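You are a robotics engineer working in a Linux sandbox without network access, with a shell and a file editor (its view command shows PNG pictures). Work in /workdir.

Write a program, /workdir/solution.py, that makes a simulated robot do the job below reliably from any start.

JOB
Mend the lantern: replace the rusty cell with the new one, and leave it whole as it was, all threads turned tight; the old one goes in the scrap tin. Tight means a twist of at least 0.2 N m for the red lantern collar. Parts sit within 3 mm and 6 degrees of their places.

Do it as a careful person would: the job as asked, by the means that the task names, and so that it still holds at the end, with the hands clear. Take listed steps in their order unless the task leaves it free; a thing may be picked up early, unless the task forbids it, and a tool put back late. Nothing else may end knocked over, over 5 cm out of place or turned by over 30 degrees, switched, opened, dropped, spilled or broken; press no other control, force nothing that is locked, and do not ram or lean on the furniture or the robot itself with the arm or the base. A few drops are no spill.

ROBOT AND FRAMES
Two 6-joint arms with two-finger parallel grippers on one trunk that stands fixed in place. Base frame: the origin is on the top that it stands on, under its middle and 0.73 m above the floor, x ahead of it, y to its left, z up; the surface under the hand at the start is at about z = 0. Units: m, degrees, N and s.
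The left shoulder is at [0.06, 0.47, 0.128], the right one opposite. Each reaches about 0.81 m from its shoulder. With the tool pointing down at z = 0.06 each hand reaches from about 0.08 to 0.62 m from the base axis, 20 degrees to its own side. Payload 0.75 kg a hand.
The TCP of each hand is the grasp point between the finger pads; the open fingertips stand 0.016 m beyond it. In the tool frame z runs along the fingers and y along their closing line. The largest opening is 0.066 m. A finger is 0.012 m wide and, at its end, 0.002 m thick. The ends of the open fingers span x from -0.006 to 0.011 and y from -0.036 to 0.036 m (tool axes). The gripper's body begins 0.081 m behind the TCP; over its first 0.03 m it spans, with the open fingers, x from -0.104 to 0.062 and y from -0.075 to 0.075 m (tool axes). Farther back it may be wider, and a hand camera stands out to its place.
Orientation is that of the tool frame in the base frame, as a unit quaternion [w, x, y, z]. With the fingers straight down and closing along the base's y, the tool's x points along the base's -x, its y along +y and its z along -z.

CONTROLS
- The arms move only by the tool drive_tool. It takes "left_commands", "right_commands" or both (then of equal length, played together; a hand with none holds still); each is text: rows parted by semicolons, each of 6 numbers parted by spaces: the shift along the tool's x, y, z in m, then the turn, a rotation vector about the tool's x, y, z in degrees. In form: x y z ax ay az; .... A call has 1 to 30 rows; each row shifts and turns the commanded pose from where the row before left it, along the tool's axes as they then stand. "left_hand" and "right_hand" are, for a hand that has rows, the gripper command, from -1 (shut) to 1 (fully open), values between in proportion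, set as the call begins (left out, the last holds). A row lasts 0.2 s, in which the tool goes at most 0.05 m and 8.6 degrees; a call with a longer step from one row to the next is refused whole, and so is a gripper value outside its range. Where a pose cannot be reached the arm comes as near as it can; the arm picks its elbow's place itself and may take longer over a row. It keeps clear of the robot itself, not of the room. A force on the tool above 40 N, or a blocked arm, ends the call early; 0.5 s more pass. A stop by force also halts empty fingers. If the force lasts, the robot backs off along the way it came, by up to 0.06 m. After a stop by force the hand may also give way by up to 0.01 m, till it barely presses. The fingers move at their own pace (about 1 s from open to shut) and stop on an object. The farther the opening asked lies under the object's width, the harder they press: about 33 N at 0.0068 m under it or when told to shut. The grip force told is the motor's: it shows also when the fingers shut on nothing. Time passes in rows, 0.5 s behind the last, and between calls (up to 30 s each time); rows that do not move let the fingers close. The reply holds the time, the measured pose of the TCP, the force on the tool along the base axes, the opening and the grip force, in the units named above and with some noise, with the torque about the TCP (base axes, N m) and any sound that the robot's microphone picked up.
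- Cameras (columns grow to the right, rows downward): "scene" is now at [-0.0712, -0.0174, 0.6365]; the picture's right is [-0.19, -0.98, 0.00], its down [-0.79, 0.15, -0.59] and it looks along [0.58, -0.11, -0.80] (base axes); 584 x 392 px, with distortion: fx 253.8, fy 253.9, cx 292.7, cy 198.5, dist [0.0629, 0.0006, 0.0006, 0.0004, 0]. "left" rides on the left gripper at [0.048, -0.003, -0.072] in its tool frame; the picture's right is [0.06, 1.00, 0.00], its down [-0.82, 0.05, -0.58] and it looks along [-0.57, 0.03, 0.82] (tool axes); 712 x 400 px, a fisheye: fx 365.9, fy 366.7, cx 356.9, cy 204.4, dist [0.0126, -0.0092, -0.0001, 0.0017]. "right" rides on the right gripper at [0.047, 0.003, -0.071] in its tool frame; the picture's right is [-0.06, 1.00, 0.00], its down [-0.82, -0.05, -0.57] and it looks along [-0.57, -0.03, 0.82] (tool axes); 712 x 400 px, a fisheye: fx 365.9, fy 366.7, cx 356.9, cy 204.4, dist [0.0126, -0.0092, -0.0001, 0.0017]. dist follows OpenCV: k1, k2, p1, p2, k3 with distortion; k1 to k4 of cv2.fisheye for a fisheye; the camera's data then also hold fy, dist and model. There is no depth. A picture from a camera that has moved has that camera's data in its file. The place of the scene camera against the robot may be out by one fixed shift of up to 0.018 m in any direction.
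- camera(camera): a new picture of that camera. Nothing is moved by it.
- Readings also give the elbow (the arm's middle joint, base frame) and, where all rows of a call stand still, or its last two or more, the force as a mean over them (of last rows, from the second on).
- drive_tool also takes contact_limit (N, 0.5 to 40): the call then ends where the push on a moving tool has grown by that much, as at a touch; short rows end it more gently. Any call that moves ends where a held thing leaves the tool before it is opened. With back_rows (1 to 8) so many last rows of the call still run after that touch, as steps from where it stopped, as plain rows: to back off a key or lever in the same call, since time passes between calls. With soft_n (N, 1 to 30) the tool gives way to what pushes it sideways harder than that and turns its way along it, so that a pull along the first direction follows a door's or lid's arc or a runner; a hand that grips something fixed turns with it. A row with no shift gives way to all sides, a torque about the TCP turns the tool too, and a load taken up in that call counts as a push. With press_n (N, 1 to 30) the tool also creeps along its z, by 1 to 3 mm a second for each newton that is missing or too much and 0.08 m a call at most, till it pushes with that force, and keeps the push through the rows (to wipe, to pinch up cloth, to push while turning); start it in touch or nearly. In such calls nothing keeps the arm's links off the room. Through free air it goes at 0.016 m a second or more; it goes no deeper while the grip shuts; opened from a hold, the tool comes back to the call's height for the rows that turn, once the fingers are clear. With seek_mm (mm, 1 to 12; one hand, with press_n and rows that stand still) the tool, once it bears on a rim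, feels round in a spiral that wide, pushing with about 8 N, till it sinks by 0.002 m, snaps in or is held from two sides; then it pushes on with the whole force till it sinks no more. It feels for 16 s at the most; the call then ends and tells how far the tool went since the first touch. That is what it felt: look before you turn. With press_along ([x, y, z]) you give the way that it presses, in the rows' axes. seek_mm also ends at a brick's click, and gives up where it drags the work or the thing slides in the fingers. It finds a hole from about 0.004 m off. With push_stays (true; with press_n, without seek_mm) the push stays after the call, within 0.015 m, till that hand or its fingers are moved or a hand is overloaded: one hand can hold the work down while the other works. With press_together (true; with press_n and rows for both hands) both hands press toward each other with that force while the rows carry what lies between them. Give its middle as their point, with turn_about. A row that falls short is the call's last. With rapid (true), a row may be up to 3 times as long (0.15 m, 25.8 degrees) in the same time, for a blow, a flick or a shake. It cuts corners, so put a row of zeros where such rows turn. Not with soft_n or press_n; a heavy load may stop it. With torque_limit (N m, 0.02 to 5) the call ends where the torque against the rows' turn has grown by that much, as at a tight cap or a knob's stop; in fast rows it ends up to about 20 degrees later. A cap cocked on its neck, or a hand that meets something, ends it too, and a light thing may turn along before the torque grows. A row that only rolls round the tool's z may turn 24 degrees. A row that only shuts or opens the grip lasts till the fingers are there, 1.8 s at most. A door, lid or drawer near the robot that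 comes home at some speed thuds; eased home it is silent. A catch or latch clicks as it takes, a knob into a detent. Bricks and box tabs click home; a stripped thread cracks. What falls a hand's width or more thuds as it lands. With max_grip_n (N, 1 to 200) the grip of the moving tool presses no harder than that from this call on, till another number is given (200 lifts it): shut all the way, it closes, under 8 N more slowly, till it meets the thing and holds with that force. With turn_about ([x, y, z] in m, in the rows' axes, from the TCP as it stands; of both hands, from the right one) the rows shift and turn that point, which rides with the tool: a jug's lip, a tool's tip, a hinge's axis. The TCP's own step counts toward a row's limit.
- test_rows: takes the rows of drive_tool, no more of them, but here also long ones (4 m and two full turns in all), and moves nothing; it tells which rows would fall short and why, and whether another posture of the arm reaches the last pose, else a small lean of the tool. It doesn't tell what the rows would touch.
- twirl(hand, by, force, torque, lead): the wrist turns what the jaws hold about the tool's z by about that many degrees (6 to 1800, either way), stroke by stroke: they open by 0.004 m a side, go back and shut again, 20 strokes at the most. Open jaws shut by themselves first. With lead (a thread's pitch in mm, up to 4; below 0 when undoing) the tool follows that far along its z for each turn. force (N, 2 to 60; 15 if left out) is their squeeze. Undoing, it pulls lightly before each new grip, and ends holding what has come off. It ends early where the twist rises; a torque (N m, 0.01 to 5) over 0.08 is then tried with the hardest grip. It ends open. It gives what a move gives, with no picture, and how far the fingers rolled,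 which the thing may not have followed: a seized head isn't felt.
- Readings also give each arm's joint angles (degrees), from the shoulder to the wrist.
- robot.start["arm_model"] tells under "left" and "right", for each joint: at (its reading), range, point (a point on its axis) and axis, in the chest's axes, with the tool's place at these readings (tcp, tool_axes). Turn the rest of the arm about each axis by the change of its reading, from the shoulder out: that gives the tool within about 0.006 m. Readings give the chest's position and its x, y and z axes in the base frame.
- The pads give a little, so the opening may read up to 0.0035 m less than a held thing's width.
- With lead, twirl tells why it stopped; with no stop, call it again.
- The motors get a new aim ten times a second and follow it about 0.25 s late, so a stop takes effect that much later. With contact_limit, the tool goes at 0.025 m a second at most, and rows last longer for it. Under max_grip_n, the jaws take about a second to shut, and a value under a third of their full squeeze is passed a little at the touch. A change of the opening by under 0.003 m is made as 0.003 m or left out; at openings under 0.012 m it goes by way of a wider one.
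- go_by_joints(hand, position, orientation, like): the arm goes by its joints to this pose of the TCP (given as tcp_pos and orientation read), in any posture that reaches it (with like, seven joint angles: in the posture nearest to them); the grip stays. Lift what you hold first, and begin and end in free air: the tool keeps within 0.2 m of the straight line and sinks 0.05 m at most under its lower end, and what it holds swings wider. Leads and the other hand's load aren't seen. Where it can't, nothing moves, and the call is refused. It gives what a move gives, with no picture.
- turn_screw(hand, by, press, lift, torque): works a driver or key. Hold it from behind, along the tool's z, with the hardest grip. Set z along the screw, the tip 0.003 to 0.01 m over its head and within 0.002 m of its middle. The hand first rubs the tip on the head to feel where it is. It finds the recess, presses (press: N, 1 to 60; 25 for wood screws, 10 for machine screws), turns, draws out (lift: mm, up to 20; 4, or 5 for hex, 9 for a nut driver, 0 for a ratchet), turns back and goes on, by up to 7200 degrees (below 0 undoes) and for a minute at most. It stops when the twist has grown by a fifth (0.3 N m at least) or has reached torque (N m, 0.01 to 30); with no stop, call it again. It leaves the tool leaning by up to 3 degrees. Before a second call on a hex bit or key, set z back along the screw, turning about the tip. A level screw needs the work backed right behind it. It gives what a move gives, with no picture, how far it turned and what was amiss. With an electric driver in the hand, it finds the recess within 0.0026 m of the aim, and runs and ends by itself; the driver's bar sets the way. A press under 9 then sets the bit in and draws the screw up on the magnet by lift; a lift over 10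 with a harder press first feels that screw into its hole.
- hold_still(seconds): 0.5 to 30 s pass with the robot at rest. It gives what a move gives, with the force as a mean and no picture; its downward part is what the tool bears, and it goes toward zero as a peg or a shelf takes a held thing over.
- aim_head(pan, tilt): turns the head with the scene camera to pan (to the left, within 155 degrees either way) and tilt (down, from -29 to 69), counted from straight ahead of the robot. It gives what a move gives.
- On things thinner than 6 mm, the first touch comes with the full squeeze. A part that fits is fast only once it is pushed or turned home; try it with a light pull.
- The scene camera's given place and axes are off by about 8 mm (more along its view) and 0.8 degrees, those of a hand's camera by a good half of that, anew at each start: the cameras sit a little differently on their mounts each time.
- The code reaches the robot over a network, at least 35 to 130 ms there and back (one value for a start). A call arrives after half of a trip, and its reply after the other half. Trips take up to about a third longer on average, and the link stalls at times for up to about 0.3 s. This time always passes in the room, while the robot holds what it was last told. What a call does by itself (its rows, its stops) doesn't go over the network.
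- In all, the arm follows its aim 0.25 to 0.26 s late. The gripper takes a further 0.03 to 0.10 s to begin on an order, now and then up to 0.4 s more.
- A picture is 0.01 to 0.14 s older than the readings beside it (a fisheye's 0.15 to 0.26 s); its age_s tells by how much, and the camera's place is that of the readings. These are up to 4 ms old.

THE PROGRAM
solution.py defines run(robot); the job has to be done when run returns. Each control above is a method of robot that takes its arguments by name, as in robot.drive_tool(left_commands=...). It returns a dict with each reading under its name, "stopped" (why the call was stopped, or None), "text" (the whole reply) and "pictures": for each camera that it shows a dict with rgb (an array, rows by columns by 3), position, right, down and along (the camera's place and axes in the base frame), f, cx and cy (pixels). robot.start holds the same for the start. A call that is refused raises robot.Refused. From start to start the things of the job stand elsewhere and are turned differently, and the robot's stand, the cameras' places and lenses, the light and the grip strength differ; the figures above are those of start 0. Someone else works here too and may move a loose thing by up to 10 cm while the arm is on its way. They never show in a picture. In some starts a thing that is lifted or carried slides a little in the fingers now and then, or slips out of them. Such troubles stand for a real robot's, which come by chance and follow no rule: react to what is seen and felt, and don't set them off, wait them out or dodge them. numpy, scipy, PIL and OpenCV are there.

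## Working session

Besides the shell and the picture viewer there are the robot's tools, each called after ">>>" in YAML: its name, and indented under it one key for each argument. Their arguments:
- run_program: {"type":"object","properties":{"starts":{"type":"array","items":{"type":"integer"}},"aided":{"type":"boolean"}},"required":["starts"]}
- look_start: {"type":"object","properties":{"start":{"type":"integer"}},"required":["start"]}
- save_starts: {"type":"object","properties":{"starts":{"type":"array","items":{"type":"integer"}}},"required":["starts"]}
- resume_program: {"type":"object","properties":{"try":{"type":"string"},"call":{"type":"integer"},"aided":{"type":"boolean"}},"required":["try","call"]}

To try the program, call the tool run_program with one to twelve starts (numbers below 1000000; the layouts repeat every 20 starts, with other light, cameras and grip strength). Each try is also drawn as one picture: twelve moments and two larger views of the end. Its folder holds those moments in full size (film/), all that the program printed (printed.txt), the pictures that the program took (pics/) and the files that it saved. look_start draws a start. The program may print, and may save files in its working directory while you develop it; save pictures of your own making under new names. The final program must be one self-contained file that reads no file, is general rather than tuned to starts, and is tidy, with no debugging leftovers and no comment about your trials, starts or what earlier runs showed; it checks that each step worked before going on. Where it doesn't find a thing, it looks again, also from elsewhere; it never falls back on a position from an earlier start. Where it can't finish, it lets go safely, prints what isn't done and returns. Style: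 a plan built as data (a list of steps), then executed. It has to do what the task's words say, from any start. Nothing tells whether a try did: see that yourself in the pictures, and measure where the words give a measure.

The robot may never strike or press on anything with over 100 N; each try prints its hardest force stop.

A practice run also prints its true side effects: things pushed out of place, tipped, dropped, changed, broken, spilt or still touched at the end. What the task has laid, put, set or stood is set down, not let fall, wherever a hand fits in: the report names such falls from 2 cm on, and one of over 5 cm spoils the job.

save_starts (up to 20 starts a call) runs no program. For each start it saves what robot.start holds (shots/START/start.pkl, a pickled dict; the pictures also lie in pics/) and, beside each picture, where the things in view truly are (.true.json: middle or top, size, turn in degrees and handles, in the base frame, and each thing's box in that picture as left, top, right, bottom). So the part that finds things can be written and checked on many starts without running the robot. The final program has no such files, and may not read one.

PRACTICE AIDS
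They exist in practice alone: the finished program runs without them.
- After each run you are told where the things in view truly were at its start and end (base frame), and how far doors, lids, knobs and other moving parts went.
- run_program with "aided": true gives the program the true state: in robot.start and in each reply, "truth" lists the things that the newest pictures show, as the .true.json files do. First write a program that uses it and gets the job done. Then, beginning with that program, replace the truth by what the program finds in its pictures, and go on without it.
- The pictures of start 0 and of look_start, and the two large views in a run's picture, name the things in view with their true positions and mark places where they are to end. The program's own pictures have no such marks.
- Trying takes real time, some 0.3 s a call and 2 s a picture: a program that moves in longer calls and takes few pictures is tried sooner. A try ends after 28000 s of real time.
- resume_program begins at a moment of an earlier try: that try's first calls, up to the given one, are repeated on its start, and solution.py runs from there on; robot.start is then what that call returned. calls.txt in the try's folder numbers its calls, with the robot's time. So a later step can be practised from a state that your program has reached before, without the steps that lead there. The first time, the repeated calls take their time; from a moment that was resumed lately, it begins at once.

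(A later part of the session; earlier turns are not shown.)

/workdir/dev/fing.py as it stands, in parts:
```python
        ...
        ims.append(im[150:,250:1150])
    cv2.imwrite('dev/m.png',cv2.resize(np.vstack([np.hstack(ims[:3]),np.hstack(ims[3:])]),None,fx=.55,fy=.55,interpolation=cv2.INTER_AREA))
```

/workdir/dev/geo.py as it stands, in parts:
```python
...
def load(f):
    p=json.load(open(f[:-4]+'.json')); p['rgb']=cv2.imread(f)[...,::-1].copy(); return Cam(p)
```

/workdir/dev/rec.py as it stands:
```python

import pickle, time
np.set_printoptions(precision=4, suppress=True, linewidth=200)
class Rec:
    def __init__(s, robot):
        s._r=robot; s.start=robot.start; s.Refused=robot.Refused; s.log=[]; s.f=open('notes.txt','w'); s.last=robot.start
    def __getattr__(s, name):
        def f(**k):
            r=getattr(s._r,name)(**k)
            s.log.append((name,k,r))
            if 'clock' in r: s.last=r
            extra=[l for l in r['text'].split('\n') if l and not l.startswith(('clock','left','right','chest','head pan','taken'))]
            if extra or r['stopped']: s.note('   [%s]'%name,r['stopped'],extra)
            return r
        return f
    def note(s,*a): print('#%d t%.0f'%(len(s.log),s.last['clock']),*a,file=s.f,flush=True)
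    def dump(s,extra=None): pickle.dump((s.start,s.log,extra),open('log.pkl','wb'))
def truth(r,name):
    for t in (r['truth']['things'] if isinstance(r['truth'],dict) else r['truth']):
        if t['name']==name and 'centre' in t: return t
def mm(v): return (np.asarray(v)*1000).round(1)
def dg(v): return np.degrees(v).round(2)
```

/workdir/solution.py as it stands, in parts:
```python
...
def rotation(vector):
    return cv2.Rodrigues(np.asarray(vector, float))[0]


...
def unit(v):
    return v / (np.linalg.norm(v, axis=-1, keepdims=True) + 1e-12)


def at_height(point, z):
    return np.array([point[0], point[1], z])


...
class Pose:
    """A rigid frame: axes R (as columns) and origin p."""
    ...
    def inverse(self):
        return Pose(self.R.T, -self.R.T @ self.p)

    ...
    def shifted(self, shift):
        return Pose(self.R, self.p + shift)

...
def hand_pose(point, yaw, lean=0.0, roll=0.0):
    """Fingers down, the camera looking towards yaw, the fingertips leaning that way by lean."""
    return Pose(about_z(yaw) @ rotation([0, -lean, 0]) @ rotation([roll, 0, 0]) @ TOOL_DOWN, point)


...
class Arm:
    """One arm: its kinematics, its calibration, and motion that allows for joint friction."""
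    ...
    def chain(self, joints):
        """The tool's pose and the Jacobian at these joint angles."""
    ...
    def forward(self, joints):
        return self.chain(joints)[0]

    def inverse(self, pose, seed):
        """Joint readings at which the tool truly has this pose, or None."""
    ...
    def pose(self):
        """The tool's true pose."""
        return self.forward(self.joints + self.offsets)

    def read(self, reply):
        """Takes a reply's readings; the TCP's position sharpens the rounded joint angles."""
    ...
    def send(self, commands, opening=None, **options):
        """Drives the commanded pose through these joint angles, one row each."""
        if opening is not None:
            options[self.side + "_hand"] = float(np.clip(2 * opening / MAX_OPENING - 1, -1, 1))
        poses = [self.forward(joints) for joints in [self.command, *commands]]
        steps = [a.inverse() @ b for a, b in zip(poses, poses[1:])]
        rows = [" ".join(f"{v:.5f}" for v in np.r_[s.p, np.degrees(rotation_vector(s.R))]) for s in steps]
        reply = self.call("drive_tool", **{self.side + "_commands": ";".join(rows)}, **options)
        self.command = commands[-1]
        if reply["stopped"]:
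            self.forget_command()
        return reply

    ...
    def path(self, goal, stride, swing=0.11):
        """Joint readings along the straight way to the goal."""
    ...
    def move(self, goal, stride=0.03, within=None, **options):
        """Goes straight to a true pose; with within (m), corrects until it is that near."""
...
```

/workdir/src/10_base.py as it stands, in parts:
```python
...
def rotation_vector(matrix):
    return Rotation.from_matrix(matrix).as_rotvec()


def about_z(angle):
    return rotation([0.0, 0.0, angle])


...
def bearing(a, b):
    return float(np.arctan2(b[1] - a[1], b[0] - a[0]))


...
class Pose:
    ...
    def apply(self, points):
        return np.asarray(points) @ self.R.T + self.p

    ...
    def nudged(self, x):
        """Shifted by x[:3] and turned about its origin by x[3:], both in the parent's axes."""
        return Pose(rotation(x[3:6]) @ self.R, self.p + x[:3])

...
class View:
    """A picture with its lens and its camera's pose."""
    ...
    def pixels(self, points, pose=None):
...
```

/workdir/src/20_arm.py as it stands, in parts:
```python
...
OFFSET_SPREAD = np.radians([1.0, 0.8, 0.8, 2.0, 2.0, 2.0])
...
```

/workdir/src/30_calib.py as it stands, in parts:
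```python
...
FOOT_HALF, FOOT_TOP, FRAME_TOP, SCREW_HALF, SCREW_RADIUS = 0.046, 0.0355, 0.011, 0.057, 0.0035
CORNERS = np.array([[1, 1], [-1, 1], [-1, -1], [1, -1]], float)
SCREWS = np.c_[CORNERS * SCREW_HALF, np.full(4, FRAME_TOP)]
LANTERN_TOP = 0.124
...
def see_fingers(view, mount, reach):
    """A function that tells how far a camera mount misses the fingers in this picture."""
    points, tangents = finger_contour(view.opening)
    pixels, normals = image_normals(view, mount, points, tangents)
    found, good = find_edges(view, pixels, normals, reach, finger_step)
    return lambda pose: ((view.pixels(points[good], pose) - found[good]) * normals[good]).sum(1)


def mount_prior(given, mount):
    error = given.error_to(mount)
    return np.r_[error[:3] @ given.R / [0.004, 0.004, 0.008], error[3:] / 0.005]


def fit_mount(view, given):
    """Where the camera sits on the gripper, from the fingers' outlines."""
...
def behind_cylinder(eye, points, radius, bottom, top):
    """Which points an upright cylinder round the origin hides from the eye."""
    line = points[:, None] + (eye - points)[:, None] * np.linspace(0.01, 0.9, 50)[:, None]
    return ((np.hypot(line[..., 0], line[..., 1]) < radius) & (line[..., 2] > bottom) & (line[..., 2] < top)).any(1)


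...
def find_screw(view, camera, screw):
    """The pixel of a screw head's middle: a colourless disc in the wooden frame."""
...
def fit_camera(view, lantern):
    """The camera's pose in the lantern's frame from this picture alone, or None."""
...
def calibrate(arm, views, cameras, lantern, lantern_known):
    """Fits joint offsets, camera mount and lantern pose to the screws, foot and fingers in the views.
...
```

```bash
cd /workdir; cat > dev/fr2.py <<'E'
import sys,pickle,time;sys.path.insert(0,'.')
from solution import *
import matplotlib; matplotlib.use('Agg'); import matplotlib.pyplot as plt
class R: pass
def series(f,h):
    st,log=pickle.load(open(f,'rb'))[:2];r=R();r.start=st;a=Arm(r,h);C=a.forward(a.joints);qc=a.joints;out=[]
    for n,k,q in log:
        if n=='camera': continue
        if n=='drive_tool' and h+'_commands' in k:
            for row in k[h+'_commands'].split(';'):
                v=np.array(row.split(),float);C=C@Pose(rotation(np.radians(v[3:])),v[:3]);x=a.inverse(C,qc);qc=qc if x is None else x
        a.read(q);J=a.chain(a.joints)[1]
        out.append(np.r_[np.degrees(qc),np.degrees(a.joints),-J.T@np.r_[q.get(h+'_mean force',a.force),a.moment]])
    return np.array(out)
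S=series('runs/011_start0/log.pkl','left')[100:]
fig,ax=plt.subplots(3,6,figsize=(20,10))
for j in range(6):
    e=S[1:,j]-S[1:,6+j];dq=np.diff(S[:,6+j]);pre=S[1:,j]-S[:-1,6+j]
    ax[0,j].plot(pre,dq,'.');ax[0,j].set_xlim(-1.5,1.5);ax[0,j].set_ylim(-1.5,1.5);ax[0,j].grid()
    ax[1,j].plot(e,S[1:,12+j],'.');ax[1,j].grid()
    ax[2,j].plot(np.diff(S[:,j]),e,'.');ax[2,j].grid();ax[2,j].set_xlim(-1.5,1.5)
plt.tight_layout();plt.savefig('dev/m.png',dpi=80)
E
python dev/fr2.py
```

```text
Traceback (most recent call last):
  File "/workdir/dev/fr2.py", line 3, in <module>
    import matplotlib; matplotlib.use('Agg'); import matplotlib.pyplot as plt
    ^^^^^^^^^^^^^^^^^
ModuleNotFoundError: No module named 'matplotlib'
```

View /workdir/dev/m.png

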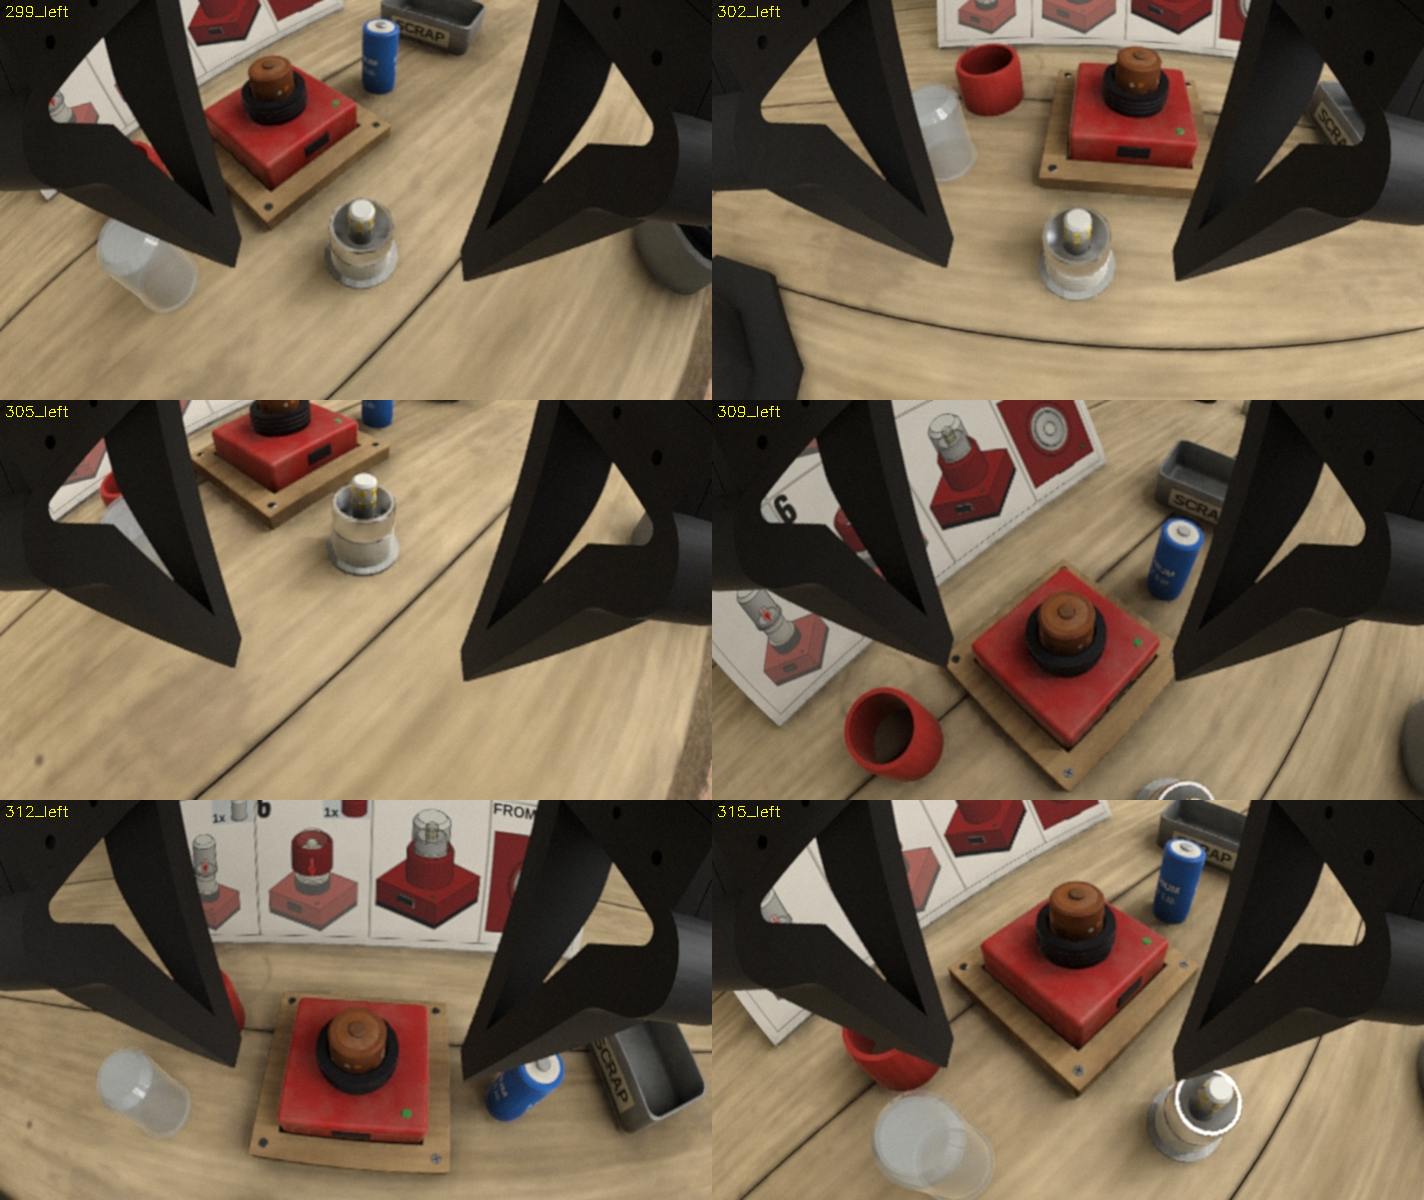

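```bash
cd /workdir; cat > dev/plot.py <<'E'
import cv2,numpy as np
def panel(x,y,title='',xl=None,yl=None,S=260):
    im=np.full((S,S,3),255,np.uint8);xl=xl or (min(x),max(x));yl=yl or (min(y),max(y))
    X=lambda v:int(10+(v-xl[0])/(xl[1]-xl[0]+1e-9)*(S-20));Y=lambda v:int(S-10-(v-yl[0])/(yl[1]-yl[0]+1e-9)*(S-20))
    cv2.line(im,(X(0),0),(X(0),S),(200,200,200));cv2.line(im,(0,Y(0)),(S,Y(0)),(200,200,200));cv2.rectangle(im,(0,0),(S-1,S-1),(0,0,0))
    for a,b in zip(x,y): cv2.circle(im,(X(a),Y(b)),2,(200,60,0),-1)
    cv2.putText(im,'%s x%.2f..%.2f y%.2f..%.2f'%(title,*xl,*yl),(3,12),0,.36,(0,0,0));return im
E
python - <<'E'
s=open('/workdir/dev/fr2.py').read()
s=s.replace("import matplotlib; matplotlib.use('Agg'); import matplotlib.pyplot as plt","sys.path.insert(0,'dev');from plot import *")
s=s[:s.index('fig,ax')]+'''cols=[]
for j in range(6):
    e=S[1:,j]-S[1:,6+j];dq=np.diff(S[:,6+j]);pre=S[1:,j]-S[:-1,6+j]
    cols.append(np.vstack([panel(pre,dq,'pre,dq',(-1.5,1.5),(-1.5,1.5)),panel(e,S[1:,12+j],'e,tau'),panel(np.diff(S[:,j]),e,'dc,e',(-1.5,1.5))]))
cv2.imwrite('dev/m.png',np.hstack(cols))
'''
open('/workdir/dev/fr2.py','w').write(s)
E
python dev/fr2.py
```

```text
(no output)
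```

View /workdir/dev/m.png

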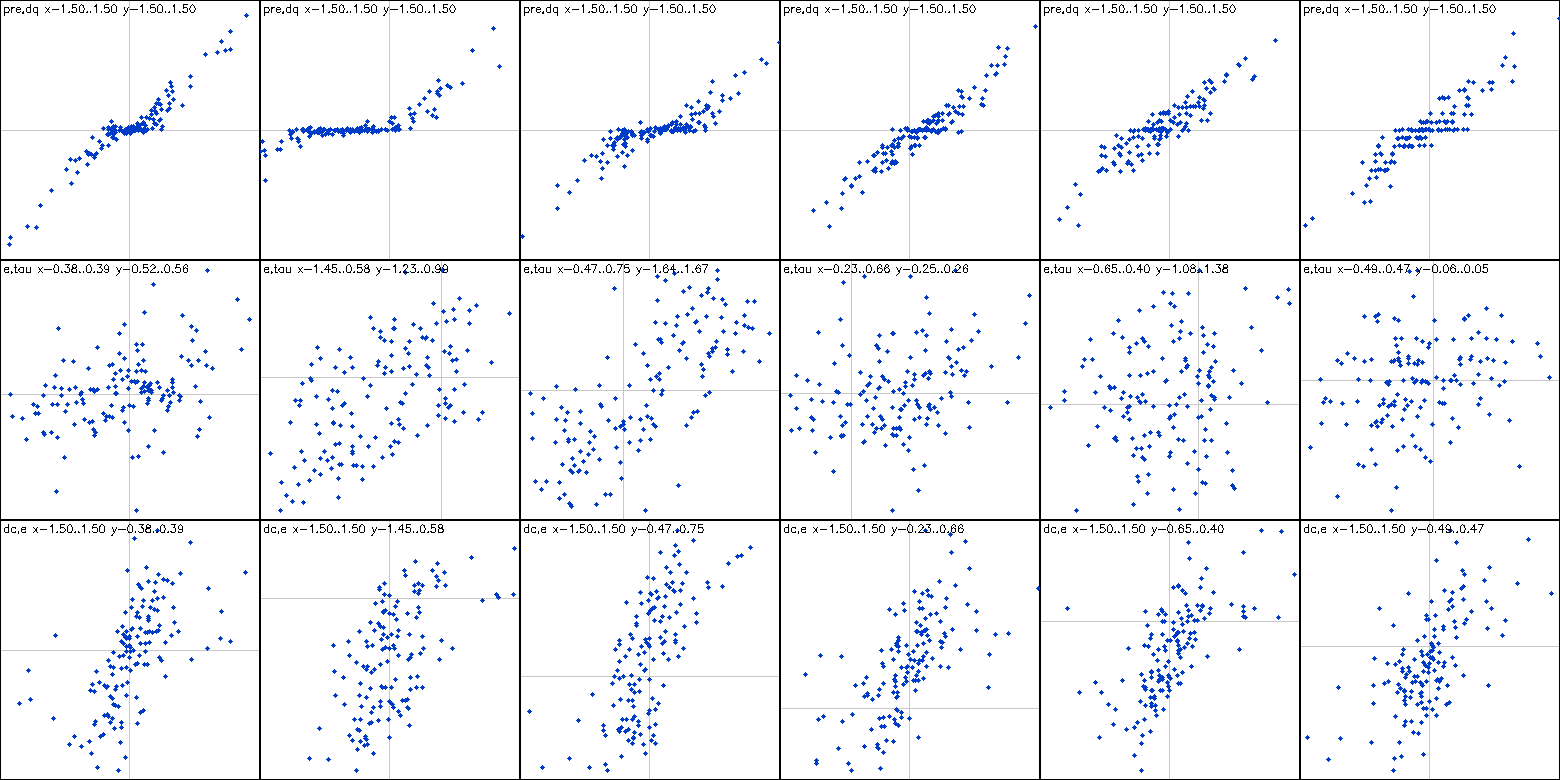

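```bash
cd /workdir; cat >> dev/fr2.py <<'E'
st=pickle.load(open('runs/011_start0/log.pkl','rb'))[0];r=R();r.start=st;a=Arm(r,'left')
J=a.chain(np.radians(S[0,6:12]))[1];b=bearing(a.shoulder,[.33,.16]);T=np.zeros((6,6));T[:3,:3]=about_z(-b)*1000;T[3:,3:]=about_z(-b)*57.3;J=T@J/57.3;print(J.round(2))
C=S[:,:6]@J.T;Q=S[:,6:12]@J.T;cols=[]
for j in range(6):
    l=(-8,8) if j<3 else (-1.5,1.5)
    cols.append(np.vstack([panel(C[1:,j]-Q[:-1,j],np.diff(Q[:,j]),'pre,dq',l,l),panel(np.diff(C[:,j]),(C-Q)[1:,j],'dc,e',l)]))
cv2.imwrite('dev/m.png',np.hstack(cols))
e=(S[:,:6]-S[:,6:12]);print(np.corrcoef(e.T).round(2))
for i in range(20,45): print((S[i,:6]-S[i-1,:6]).round(2),(S[i,6:12]-S[i-1,6:12]).round(2),e[i].round(2))
E
python dev/fr2.py
```

```text
[[ 0.01  0.89 -4.05 -0.01 -3.49 -0.  ]
 [-7.2  -0.    0.01 -3.47  0.01  0.  ]
 [ 0.   -7.2  -5.18 -0.02  0.02  0.  ]
 [ 0.    0.    0.   -0.99  0.    0.01]
 [ 0.    1.    1.    0.    1.   -0.01]
 [-1.    0.   -0.    0.11  0.01  1.  ]]
[[ 1.    0.08  0.06 -0.22  0.02  0.17]
 [ 0.08  1.    0.04  0.04  0.19  0.17]
 [ 0.06  0.04  1.   -0.04 -0.13 -0.02]
 [-0.22  0.04 -0.04  1.   -0.01 -0.38]
 [ 0.02  0.19 -0.13 -0.01  1.   -0.02]
 [ 0.17  0.17 -0.02 -0.38 -0.02  1.  ]]
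[-0.26  1.55  0.13 -0.47  0.92  1.23] [-0.05  0.16  0.07 -0.22  0.2   0.6 ] [-0.21  0.43  0.2   0.03  0.3   0.43]
[ 0.34 -0.71  0.37  0.1   0.13  0.11] [ 0.    0.11 -0.    0.    0.59  0.6 ] [ 0.13 -0.39  0.57  0.13 -0.16 -0.06]
[ 0.12  0.1  -0.11 -0.57 -0.03 -0.24] [ 0.14  0.02  0.31 -0.48 -0.11 -0.1 ] [ 0.11 -0.32  0.15  0.05 -0.08 -0.2 ]
[-0.09  0.02 -0.26 -0.15 -0.   -0.45] [-0.    0.01 -0.06 -0.1   0.22 -0.2 ] [ 0.02 -0.31 -0.04 -0.01 -0.3  -0.45]
[ 0.09 -0.03 -0.35 -0.72  0.15 -0.09] [-0.01 -0.01  0.01 -0.7  -0.29 -0.5 ] [ 0.12 -0.33 -0.4  -0.02  0.14 -0.04]
[ 0.1   1.7   0.06  0.48 -1.28  1.09] [ 0.01  0.79 -0.    0.31 -1.2   0.8 ] [ 0.21  0.58 -0.34  0.15  0.06  0.25]
[0.28 0.32 0.01 0.27 0.11 0.18] [0.43 0.58 0.   0.01 0.01 0.5 ] [ 0.06  0.32 -0.32  0.41  0.16 -0.06]
[-0.44  0.31 -0.58 -0.07 -0.06 -0.31] [-0.15  0.51 -0.63 -0.02  0.07 -0.2 ] [-0.24  0.11 -0.27  0.36  0.03 -0.18]
[ 0.19 -0.06 -0.13  0.16 -0.14  0.42] [-0.01  0.15 -0.33  0.1   0.1   0.  ] [-0.05 -0.1  -0.07  0.42 -0.22  0.24]
[-0.14 -0.58 -0.39  0.33 -0.02 -0.09] [-0.01 -0.01 -0.2   0.4   0.01  0.4 ] [-0.18 -0.67 -0.27  0.35 -0.24 -0.25]
[ 1.44 -2.16  0.72 -1.08  1.56 -1.82] [ 1.01 -1.73 -0.03 -0.7   1.11 -1.9 ] [ 0.25 -1.1   0.48 -0.03  0.21 -0.16]
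[-0.48  0.22  0.24 -0.14  0.05 -0.39] [ 0.1  -0.03  0.27 -0.4   0.29 -0.4 ] [-0.33 -0.85  0.45  0.23 -0.04 -0.15]
[-0.14  0.41  0.04  0.69 -0.24  0.17] [-0.09 -0.02 -0.01  0.31  0.1   0.1 ] [-0.38 -0.42  0.5   0.61 -0.38 -0.08]
[ 0.17 -0.   -0.17 -0.26  0.92 -0.02] [-0.02 -0.    0.02 -0.01  0.52  0.  ] [-0.19 -0.42  0.31  0.36  0.02 -0.1 ]
[-0.6  -0.2   0.2  -0.15  0.41  0.3 ] [-0.49 -0.02  0.04  0.01  0.36  0.1 ] [-0.31 -0.6   0.47  0.21  0.07  0.1 ]
[-0.42 -0.24 -0.4  -0.84 -0.71  1.51] [-0.67 -0.07  0.03 -0.58 -0.19  1.4 ] [-0.07 -0.77  0.03 -0.05 -0.45  0.21]
[-0.38 -0.35 -0.53 -0.29 -0.93 -0.34] [-0.34 -0.21 -0.02 -0.22 -1.11 -0.1 ] [-0.1  -0.91 -0.47 -0.12 -0.27 -0.03]
[-0.1   0.26 -0.14  0.53  0.06 -0.11] [ 0.04  0.01 -0.39  0.12  0.   -0.  ] [-0.25 -0.67 -0.23  0.29 -0.21 -0.14]
[ 0.77 -0.1  -0.37  0.06 -0.01  0.32] [ 0.55 -0.01 -0.48  0.17  0.02  0.1 ] [-0.03 -0.75 -0.12  0.18 -0.25  0.08]
[ 0.24  0.26 -0.2   0.05 -0.25  0.7 ] [ 0.15  0.   -0.11  0.12 -0.01  0.6 ] [ 0.06 -0.5  -0.2   0.1  -0.48  0.18]
[-0.69  0.33  0.99  0.44  0.29 -1.14] [-0.35 -0.01  0.21  0.28 -0.09 -0.8 ] [-0.28 -0.16  0.58  0.27 -0.11 -0.16]
[-0.06 -0.42 -0.25  0.83  0.31 -0.23] [ 0.01 -0.05  0.11  0.81  0.28 -0.1 ] [-0.35 -0.54  0.21  0.29 -0.08 -0.3 ]
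[-0.4  -0.29 -0.01  0.01 -0.22 -0.39] [-0.37  0.    0.01  0.11  0.01 -0.3 ] [-0.38 -0.84  0.2   0.18 -0.31 -0.38]
[ 0.14 -0.11 -0.07 -0.16 -0.88  0.03] [-0.04 -0.03  0.01 -0.02 -0.68 -0.1 ] [-0.2  -0.92  0.12  0.04 -0.51 -0.25]
[-0.32 -0.3  -0.19  0.22 -0.35 -0.43] [-0.31 -0.03 -0.03 -0.01 -0.21 -0.4 ] [-0.21 -1.18 -0.04  0.27 -0.65 -0.28]
```

View /workdir/dev/m.png

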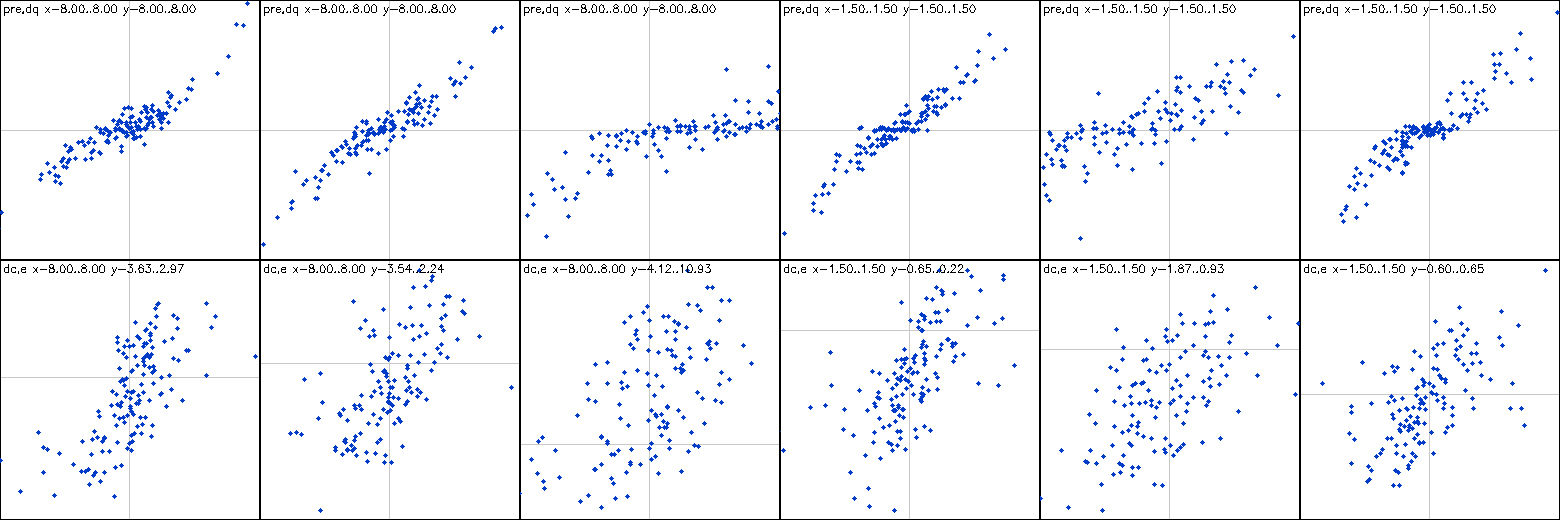

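```bash
cd /workdir; cat > dev/e7.py <<'E'
def run(robot):
    rb=Rec(robot); rng=np.random.default_rng(0)
    try:
        left,right=Arm(rb,'left'),Arm(rb,'right')
        L=np.array(truth(robot.start,'red lantern collar')['centre']); L[2]=0
        right.move(hand_pose([0.22,-0.3,0.22],0.5))
        yaw=bearing(left.shoulder,L)
        left.move(hand_pose(at_height(L,.18),yaw))
        for wig in (0,1):
          for j in (4,3,0):
            base=left.command.copy();out=[];left.send([base]*3);p0=left.reply['left_tcp_pos'];J=left.chain(left.joints)[1][:3,j];d=unit(J)
            step=.0003/np.linalg.norm(J)
            for i,k in enumerate(list(range(1,11))+list(range(9,-1,-1))):
                q=base.copy();q[j]+=k*step;q[5]+=wig*np.radians(1.5)*(i%2)
                left.send([q]*4);out.append((np.array(left.reply['left_tcp_pos'])-p0)@d)
            rb.note(wig,j,mm(out))
        for wig in (0,1):
          for dz in (.001,.002,.004):
            left.move(hand_pose(at_height(L,.22),yaw));left.move(hand_pose(at_height(L,.2),yaw),stride=.005)
            C=left.forward(left.command);left.send([left.command]*3);p0=left.pose.p;out=[]
            for i in range(1,13):
                q=left.inverse(C.shifted([0,0,-dz*i]),left.command);q[5]+=wig*np.radians(1.5)*(i%2);left.send([q]*4);out.append(about_z(-yaw)@(left.pose.p-p0+[0,0,dz*i]))
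            rb.note(wig,dz,'\n',mm(out).T)
    finally: rb.dump()
E
cat src/[123]*.py dev/rec.py dev/e5.py dev/e7.py > solution.py
```

```text
(no output)
```

>>> run_program:
  starts: [0]
  aided: true

```text
start 0: the program ran to its end; ended at 294 s after 218 calls; force stops 0; side effects: none; picture: runs/012_start0/film.png
truly, at the start (base frame, m): cell middle [0.319, 0.05, 0.035], turned 66.0 degrees; white light head middle [0.33, 0.16, 0.085], turned -90.0 degrees; silver reflector middle [0.33, 0.16, 0.09], turned -90.0 degrees; clear lantern globe middle [0.33, 0.16, 0.092], turned -90.0 degrees; red lantern collar middle [0.33, 0.16, 0.059], turned -90.0 degrees; scrap tin top [0.349, -0.082, 0.004], turned -166.0 degrees; scrap tin middle [0.349, -0.082, 0.02], turned -166.0 degrees; red lantern foot middle [0.329, 0.16, 0.028], turned -90.0 degrees; leaflet middle [0.554, 0.165, 0.133], turned -88.0 degrees; porcelain fuse cover middle [0.38, -0.36, 0.016], turned -86.0 degrees; red cartridge fuse middle [0.275, -0.368, 0.011], turned -86.0 degrees
truly, at the end (base frame, m): cell middle [0.319, 0.05, 0.035], turned 66.0 degrees; white light head middle [0.33, 0.16, 0.085], turned -90.0 degrees; silver reflector middle [0.33, 0.16, 0.09], turned -90.0 degrees; clear lantern globe middle [0.33, 0.16, 0.092], turned -90.0 degrees; red lantern collar middle [0.33, 0.16, 0.059], turned -90.0 degrees; scrap tin top [0.349, -0.082, 0.004], turned -166.0 degrees; red lantern foot middle [0.329, 0.16, 0.028], turned -90.0 degrees; leaflet middle [0.554, 0.165, 0.133], turned -88.0 degrees; red cartridge fuse middle [0.275, -0.368, 0.011], turned -86.0 degrees; blue cartridge fuse middle [0.275, -0.434, 0.011], turned -87.0 degrees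; porcelain fuse cover middle [0.38, -0.36, 0.016], turned -86.0 degrees; scrap tin middle [0.349, -0.082, 0.02], turned -166.0 degrees; porcelain fuse cover middle [0.38, -0.43, 0.016], turned -88.0 degrees; yellow cartridge fuse middle [0.275, -0.5, 0.011], turned -95.0 degrees; porcelain fuse cover middle [0.38, -0.5, 0.016], turned -93.0 degrees; brown switch dome middle [0.49, -0.335, 0.013], turned -90.0 degrees
```

```bash
cd /workdir; cat runs/012_start0/notes.txt | cut -c1-200 | head -100
```

```text
#23 t34 0 4 [-0.4 -0.6 -0.7 -0.6 -0.5 -0.5 -0.3  0.1  0.2  0.3  0.5  0.6  0.6  0.8  0.8  0.7  0.6  0.4 -0.6 -0.6]
#44 t62 0 3 [-0.1 -0.1 -0.   0.1  0.1  1.3  1.4  1.4  1.4  1.4  1.5  1.5  1.5  1.5  1.5  1.1  1.   1.   0.9  0.9]
#65 t90 0 0 [ 0.  -0.1 -0.1 -0.1 -0.2 -0.2 -0.2 -0.2 -0.2  0.   0.1  0.2  0.2  0.2  0.2  0.1  0.1  0.1 -0.  -0. ]
#86 t118 1 4 [-0.1  0.1  0.1  1.2  1.2  1.9  1.8  1.7  2.2  2.2  2.5  2.4  1.7  1.9  1.5  0.9  1.   0.9  1.   0.9]
#107 t146 1 3 [-0.1  0.2  0.4  0.3  0.7  0.6  1.3  1.5  1.8  2.   1.7  1.   0.7  1.4  1.   0.5  0.2 -0.1 -0.1 -0.5]
#128 t174 1 0 [ 0.  -0.1  0.8  1.6  1.2  0.8  2.   1.5  1.7  2.9  2.5  2.1  2.4  2.   2.1  2.3  1.4  1.   1.2  0.7]
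#143 t194 0 0.001 
 [[-0.3 -0.2 -0.2 -0.6 -0.7 -0.6 -0.9 -0.7 -0.  -0.1 -0.1  0. ]
 [-0.   0.  -0.2 -0.1 -0.1 -0.  -0.  -0.1  0.  -0.  -0.   0. ]
 [-1.4 -0.8 -1.  -2.2 -1.4 -1.8 -2.6 -1.8 -1.3 -1.3 -0.5 -0.8]]
#158 t214 0 0.002 
 [[ 0.1  0.2  0.3  0.1  0.2 -0.1  0.   0.5  0.2 -0.   0.7  0.4]
 [-0.2 -0.1 -0.1 -0.2 -0.2 -0.2 -0.2 -0.5 -0.5 -0.4 -0.5 -0.5]
 [ 0.2  1.7  1.9  1.4  1.6  1.5  1.7  2.5  2.8  2.9  2.8  2.5]]
#173 t234 0 0.004 
 [[-0.5 -0.1 -0.5 -0.4 -0.9 -0.8 -1.2 -0.9 -1.1 -1.6 -2.2 -1. ]
 [ 0.1 -0.1 -0.   0.3  0.4  0.4  0.4  0.5  0.5  0.7  0.6  0.6]
 [-0.4  0.6 -0.   0.6  1.8  3.7  4.1  4.6  5.9  5.1  6.   6.6]]
#188 t254 1 0.001 
 [[ 0.4  0.4 -0.  -0.1  0.8  0.7  0.7  0.8  0.6  0.5  0.5  0.3]
 [ 0.2 -0.1  0.3 -0.  -0.   0.4  0.5  0.3  0.7  0.4  0.8  0.4]
 [-0.4 -0.5 -0.6  0.4  1.2  2.1  3.   1.4  2.5  2.   2.9  1.8]]
#203 t274 1 0.002 
 [[ 0.1  0.1  0.  -0.4 -0.3  0.2 -0.3 -0.8 -0.9 -0.8 -0.8 -0.3]
 [ 0.2  0.  -0.1 -0.  -0.2  0.   0.1  0.  -0.1 -0.   0.  -0. ]
 [ 0.7  1.9  1.2 -0.1  1.2  2.4  1.2  0.7  0.4  2.1  0.4  1.9]]
#218 t294 1 0.004 
 [[-0.5 -0.4 -0.3 -0.5 -0.4 -0.5 -0.5 -0.2 -0.1 -0.4 -0.6  0. ]
 [-0.1  0.4 -1.  -0.6 -0.6 -0.6 -0.5  0.1  0.1 -0.1  0.   0.1]
 [-0.5 -1.1  0.2 -0.9  1.7  2.7  2.4  2.5  2.1  2.6  2.5  1.9]]
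```

```bash
cd /workdir; cat dev/t1.py; cat > dev/off.py <<'E'
import sys,pickle,time;sys.path.insert(0,'.')
import numpy as np
exec(''.join(open(f).read() for f in sorted(__import__('glob').glob('src/[1-5]*.py'))))
np.set_printoptions(precision=4, suppress=True, linewidth=200)
class R: pass
def load(f,h):
    st,log=pickle.load(open(f,'rb'))[:2];r=R();r.start=st;a=Arm(r,h);V=[]
    for i,(n,k,q) in enumerate(log):
        if n!='camera': a.read(q)
        elif k['camera']==h:
            v=View(q['pictures'][h]);v.joints,v.opening,v.i,v.truth=a.joints,a.opening,i+1,q.get('truth');V.append(v)
    return a,V,st
def truth(T,name):
    for t in (T['things'] if isinstance(T,dict) else T):
        if t['name']==name and 'centre' in t: return np.array(t['centre'])
def mm(v): return (np.asarray(v)*1000).round(1)
def dg(v): return np.degrees(v).round(2)
E
cat > dev/c1.py <<'E'
exec(open('dev/off.py').read())
sets=[]
for s,L in ((0,[.33,.16,0]),(6,[.28,.11,0]),(8,[.33,.01,0])):
  for h in ('left','right'):
    a,V,st=load(f'runs/005_start{s}/log.pkl',h);a.mount=fit_mount(V[0],a.given_mount);lan=Pose(np.eye(3),L)
    for v in V: v.pose=a.forward(v.joints)@a.mount
    C=[fit_camera(v,lan) for v in V];V=[v for v,c in zip(V,C) if c is not None];C=[c for c in C if c is not None]
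    calibrate(a,V,C,lan,True);obs=[]
    for v in V:
        c=lan.inverse()@v.pose;hid=behind_cylinder(c.p,SCREWS,.032,FOOT_TOP,LANTERN_TOP)
        for k in range(4):
            p=None if hid[k] else find_screw(v,c,SCREWS[k])
            if p is not None: obs.append((v,k,p))
    sets.append((s,h,a,lan,obs,[see_fingers(v,a.mount,3) for v in V]))
def f(x,raw=False):
    S=SCREWS+x[:12].reshape(4,3);out=[];rep=[]
    for n,(s,h,a,lan,obs,fing) in enumerate(sets):
        y=x[16+12*n:28+12*n];off=a.offsets+y[:6];m=a.mount.nudged(y[6:]);cache={};r=[]
        for v,k,p in obs:
            if id(v) not in cache: cache[id(v)]=a.forward(v.joints+off)@m
            r.append(v.pixels(lan.p+S[k],cache[id(v)])-p)
        out+=[np.ravel(r)/.3,off/OFFSET_SPREAD,mount_prior(a.given_mount,m)]+[g(m)/len(fing)**.5 for g in fing[::3]];rep.append((s,h,dg(off),mm(m.p),np.linalg.norm(r,axis=1).mean().round(2),len(r),np.array(r)))
    out.append(x[:12].reshape(4,3)[:,:2].mean(0)/1e-4);out.append(x[12:16])
    return rep if raw else np.concatenate(out)
x=least_squares(f,np.zeros(16+72),loss='soft_l1',x_scale=1e-3,max_nfev=15).x
print(mm(SCREWS+x[:12].reshape(4,3)))
for r in f(x,True): print(*r[:-1])
for (v,k,p),r in zip(sets[0][4],f(x,True)[0][-1]): print(v.i,k,p.round(0),r.round(2))
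E
time python dev/c1.py
```

```text
import sys,pickle,time;sys.path.insert(0,'.')
from solution import *
class R: pass
r=R()
st,log=pickle.load(open('runs/004_start6/log.pkl','rb'));r.start=st;a=Arm(r,'left');L=Pose(np.eye(3),[.28,.11,0]);views=[];cams=[]
for n,k,q in log[:80]:
    if n!='camera': a.read(q);continue
    v=View(q['pictures']['left']);v.joints=a.joints;v.opening=.066
    if not views: a.mount=fit_mount(v,a.given_mount)
    v.pose=a.pose@a.mount
    if not views: L=match_foot(v,L.p);print(L.p,rotation_vector(L.R))
    c=fit_camera(v,L)
    if c is None: print('none',match_foot(v,L.p));continue
    print(len(see_foot(v,c,3)(c)),see_screws(v,c)(c).round(1))
    views.append(v);cams.append(c)
t=time.time();L,n,m=calibrate(a,views,cams,L,False);print(n,m,dg(a.offsets),mm(a.mount.p),mm(L.p),dg(rotation_vector(L.R)),time.time()-t)
[[ 55.9  56.5  12.9]
 [-56.1  56.4  13.3]
 [-55.8 -55.5  13.5]
 [ 56.  -55.3  13.1]]
0 left [-0.21  0.4  -0.31 -0.95  1.21  3.02] [ 48.2  -4.8 -78.8] 0.75 30
0 right [ 1.09 -0.01 -0.03 -0.99 -1.96 -1.42] [ 49.2   1.3 -76.4] 0.53 28
6 left [ 1.19 -0.11  0.38 -2.03 -1.55 -1.05] [ 59.7  -3.5 -76.2] 0.49 34
6 right [ 0.5   0.5  -0.04 -1.39 -0.55  1.88] [ 41.5  -2.5 -62. ] 0.34 27
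8 left [ 0.91  0.25 -0.01 -2.58 -0.3  -0.64] [ 48.5  -4.6 -69. ] 0.35 30
8 right [-0.46  0.09  0.04  1.44 -0.2  -0.99] [ 47.9   3.6 -65.3] 0.21 27
4 0 [452. 126.] [-0.05  0.11]
7 1 [444.  43.] [-0.09  0.21]
7 2 [268.  23.] [-0.55  0.05]
7 3 [264. 175.] [-0.16 -0.16]
10 0 [395. 200.] [-0.05 -0.38]
10 1 [420.  88.] [0.37 0.11]
10 2 [281.  72.] [0.32 0.22]
10 3 [278. 189.] [ 0.43 -0.4 ]
13 0 [434.  70.] [ 0.92 -1.01]
13 2 [232.  79.] [ 1.97 -0.32]
16 0 [441.  25.] [0.48 0.43]
16 1 [265.  33.] [0.27 0.23]
16 3 [433. 178.] [ 0.33 -0.18]
19 0 [434.  49.] [0.88 0.35]
19 1 [285.  47.] [-0.49 -0.06]
19 3 [423. 199.] [0.54 0.89]
22 0 [451. 199.] [ 0.05 -0.81]
22 1 [349.  92.] [0.86 0.02]
22 2 [241. 195.] [ 1.14 -0.01]
25 0 [462.  64.] [ 0.03 -0.01]
25 2 [253.  90.] [-0.08  0.19]
28 2 [268.  98.] [-1.18 -0.18]
31 1 [457. 126.] [-0.54  0.37]
34 0 [446. 174.] [-0.46  0.56]
34 1 [416.  16.] [-0.05 -0.2 ]
34 2 [251.  55.] [-1.25  0.03]
34 3 [294. 209.] [-0.78  0.61]
37 0 [476.  71.] [-2.23 -0.7 ]
37 1 [302.  19.] [-0.93  0.21]
37 2 [279. 138.] [-1.08 -0.34]
real	0m33.709s
user	0m39.458s
sys	0m0.635s
```

```bash
cd /workdir; sed -i 's/^FOOT_HALF, FOOT_TOP, FRAME_TOP, SCREW_HALF, SCREW_RADIUS = .*/FOOT_HALF, FOOT_TOP, FRAME_TOP, SCREW_HALF, SCREW_RADIUS = 0.046, 0.036, 0.012, 0.056, 0.0035/; s/np.full(4, FRAME_TOP)\]/np.full(4, FRAME_TOP + 0.001)]/' src/30_calib.py
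cat > dev/c2.py <<'E'
exec(open('dev/off.py').read())
def tau(a,q):
    pose,J=a.chain(q);R_,t,piv=np.eye(3),np.zeros(3),[]
    for pivot,axis,angle in zip(a.pivots,a.axes,q-a.home_joints):
        piv.append(R_@pivot+t);T=rotation(axis*angle);t,R_=t+R_@(pivot-T@pivot),R_@T
    com=[(piv[1]+piv[2])/2,(piv[2]+piv[4])/2,piv[4]*.55+.45*pose.p];ms=[1.2,1.,1.]
    return np.array([sum(ms[i]*np.cross(com[i]-piv[j],[0,0,-9.8])@J[3:,j] for i in range([0,0,1,2,2,2][j],3)) for j in range(6)])
for run,s,L,hs in (('005',0,[.33,.16,0],'lr'),('008',0,[.33,.16,0],'l'),('005',6,[.28,.11,0],'lr'),('005',8,[.33,.01,0],'lr')):
  for h in ('left','right'):
    if h[0] not in hs: continue
    a,V,st=load(f'runs/{run}_start{s}/log.pkl',h);V=[v for v in V if v.opening>.06 and a.forward(v.joints).p[2]>.1];a.mount=fit_mount(V[0],a.given_mount);lan=Pose(np.eye(3),L)
    for v in V: v.pose=a.forward(v.joints)@a.mount;v.tau=tau(a,v.joints)
    C=[fit_camera(v,lan) for v in V];V=[v for v,c in zip(V,C) if c is not None];C=[c for c in C if c is not None]
    lan,n,m=calibrate(a,V,C,lan,False);obs=[];print(run,s,h,'plain',n,round(m,2),dg(a.offsets),mm(a.mount.p),mm(lan.p-L),dg(rotation_vector(lan.R)))
    for v in V:
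        c=lan.inverse()@v.pose;hid=behind_cylinder(c.p,SCREWS,.032,FOOT_TOP,LANTERN_TOP)
        for k in range(4):
            p=None if hid[k] else find_screw(v,c,SCREWS[k])
            if p is not None: obs.append((v,k,p))
    fing=[see_fingers(v,a.mount,3) for v in V[:4]];t0=V[0].tau
    def f(y,mode,raw=False):
        off=a.offsets+y[:6];m=a.mount.nudged(y[6:12]);cache={};r=[];F=lan.nudged([y[12],y[13],0,0,0,y[14]])
        for v,k,p in obs:
            q=v.joints+off
            if mode in(1,3): q=q+y[15:21]*(v.tau-t0)
            if mode in(2,3): q=q+y[21:27]*np.tanh(v.tau/.05)
            if mode==4: q=q+y[21:27]*(v.joints-V[0].joints)
            if id(v) not in cache: cache[id(v)]=a.forward(q)@m
            r.append(v.pixels(F.apply(SCREWS[k]),cache[id(v)])-p)
        if raw: return np.linalg.norm(r,axis=1).mean().round(2),dg(off),mm(F.p-L),dg(y[15:21]),dg(y[21:])
        return np.concatenate([np.ravel(r)/.3,off/OFFSET_SPREAD,mount_prior(a.given_mount,m),y[15:21]/.01,y[21:]/.01]+[g(m)/2 for g in fing])
    for mode in (1,2,4): print('    ',mode,*f(least_squares(f,np.zeros(27),args=(mode,),loss='soft_l1',x_scale=1e-3,max_nfev=15).x,mode,True))
E
time python dev/c2.py
```

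```text
005 0 left plain 30 0.21 [ 0.   -0.14  0.29 -0.93  1.27  3.41] [ 47.9  -4.5 -79. ] [-3.9  2.5  0. ] [0.   0.   0.22]
     1 0.14 [ 0.    0.22 -0.19 -0.94  1.51  3.4 ] [-3.   1.7  0. ] [-0.   -0.04 -0.07  0.02  0.17 -0.  ] [0. 0. 0. 0. 0. 0.]
     2 0.18 [-0.   -0.06  0.13 -0.94  1.36  3.4 ] [-3.8  2.6  0. ] [-0.  0. -0. -0. -0.  0.] [-0.   -0.03  0.07  0.03  0.02  0.  ]
     4 0.13 [ 0.    0.35 -0.34 -0.94  1.5   3.42] [-2.4  1.   0. ] [ 0.  0.  0. -0.  0.  0.] [-0.14 -0.34  0.02 -0.02 -0.05 -0.03]
005 0 right plain 28 0.27 [ 0.    0.31 -0.48 -1.03 -2.26 -1.99] [ 49.1   1.4 -75.8] [13.9 -1.1  0. ] [ 0.    0.   -0.34]
     1 0.23 [ 0.    0.35 -0.59 -1.03 -2.19 -2.  ] [14. -1.  0.] [ 0.   -0.05 -0.12  0.04  0.15  0.  ] [0. 0. 0. 0. 0. 0.]
     2 0.26 [-0.    0.21 -0.34 -1.04 -2.26 -1.99] [14.  -1.2  0. ] [-0. -0. -0. -0. -0. -0.] [ 0.    0.1  -0.17  0.01  0.05  0.01]
     4 0.23 [ 0.    0.26 -0.45 -1.02 -2.17 -1.98] [13.7 -1.5  0. ] [ 0.  0. -0.  0. -0.  0.] [ 0.07 -0.18 -0.11 -0.04 -0.02  0.08]
008 0 left plain 60 0.35 [ 0.   -0.18  0.34 -0.9   1.25  3.41] [ 47.9  -4.5 -78.9] [-4.3  2.6  0. ] [0.   0.   0.25]
     1 0.29 [-0.    0.02  0.06 -0.9   1.4   3.41] [-3.7  2.1  0. ] [ 0.   -0.02  0.06  0.06  0.09  0.  ] [0. 0. 0. 0. 0. 0.]
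     2 0.32 [-0.   -0.08  0.15 -0.9   1.33  3.38] [-4.1  2.5  0. ] [-0.  0.  0.  0.  0.  0.] [-0.   -0.04  0.07  0.03  0.04  0.01]
     4 0.3 [ 0.    0.07  0.   -0.9   1.44  3.39] [-3.7  2.1  0. ] [-0. -0.  0.  0. -0. -0.] [ 0.   -0.2  -0.02 -0.07 -0.07  0.03]
005 6 left plain 34 0.28 [ 0.    0.03  0.25 -2.08 -1.66 -1.85] [ 59.8  -4.  -76.2] [8.5 4.  0. ] [0.  0.  0.6]
     1 0.26 [ 0.    0.01  0.23 -2.08 -1.59 -1.89] [8.4 4.3 0. ] [ 0.    0.01  0.06  0.14  0.04 -0.  ] [0. 0. 0. 0. 0. 0.]
     2 0.26 [-0.    0.05  0.1  -2.08 -1.58 -1.88] [8.6 4.  0. ] [ 0.  0. -0.  0.  0. -0.] [-0.    0.02  0.05  0.02  0.02 -0.01]
     4 0.26 [-0.    0.07  0.17 -2.07 -1.59 -1.89] [8.5 4.  0. ] [-0.  0. -0. -0. -0.  0.] [-0.06 -0.01 -0.04 -0.12 -0.08  0.01]
005 6 right plain 27 0.29 [ 0.    0.46  0.02 -1.36 -0.49  1.71] [ 41.5  -2.4 -62.3] [ 4.7 -2.   0. ] [ 0.    0.   -0.26]
     1 0.28 [ 0.    0.44  0.05 -1.37 -0.45  1.72] [ 4.5 -2.5  0. ] [-0.    0.02  0.03  0.04 -0.09 -0.  ] [0. 0. 0. 0. 0. 0.]
     2 0.28 [-0.    0.33 -0.02 -1.37 -0.49  1.7 ] [ 4.8 -1.9  0. ] [-0.  0. -0.  0. -0.  0.] [ 0.    0.16 -0.01 -0.02  0.   -0.  ]
     4 0.27 [-0.    0.5  -0.04 -1.38 -0.49  1.69] [ 4.7 -1.9  0. ] [-0.  0. -0. -0.  0. -0.] [-0.14  0.1   0.06 -0.1   0.05 -0.06]
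005 8 left plain 30 0.32 [ 0.    0.19  0.07 -2.59 -0.31 -0.93] [ 48.5  -4.7 -69.1] [7.1 5.2 0. ] [0.  0.  0.7]
     1 0.28 [-0.    0.33 -0.19 -2.59 -0.12 -0.94] [7.2 5.2 0. ] [ 0.   -0.03  0.12  0.09 -0.04 -0.  ] [0. 0. 0. 0. 0. 0.]
     2 0.31 [ 0.    0.12  0.03 -2.59 -0.21 -0.91] [6.9 5.6 0. ] [ 0. -0.  0.  0.  0.  0.] [-0.    0.06  0.02  0.04 -0.    0.  ]
     4 0.28 [-0.    0.39 -0.29 -2.58 -0.13 -0.93] [7.3 4.7 0. ] [ 0. -0. -0. -0.  0. -0.] [-0.19 -0.04  0.1  -0.2   0.08 -0.01]
005 8 right plain 27 0.23 [-0.    0.02  0.13  1.43 -0.36 -0.98] [ 47.8   3.6 -65.2] [-3.5  3.3  0. ] [0.   0.   0.53]
     1 0.2 [-0.    0.    0.19  1.43 -0.41 -1.01] [-3.4  3.3  0. ] [-0.    0.01  0.03 -0.09 -0.   -0.  ] [0. 0. 0. 0. 0. 0.]
     2 0.22 [ 0.    0.03  0.06  1.43 -0.38 -0.99] [-3.3  3.6  0. ] [-0.  0.  0. -0. -0. -0.] [ 0.    0.02  0.03 -0.02  0.01 -0.01]
     4 0.2 [-0.    0.04  0.13  1.42 -0.42 -1.  ] [-3.2  3.6  0. ] [-0. -0. -0.  0.  0.  0.] [ 0.02  0.02 -0.02  0.11 -0.06  0.03]
real	0m26.889s
user	0m31.408s
sys	0m0.460s
```

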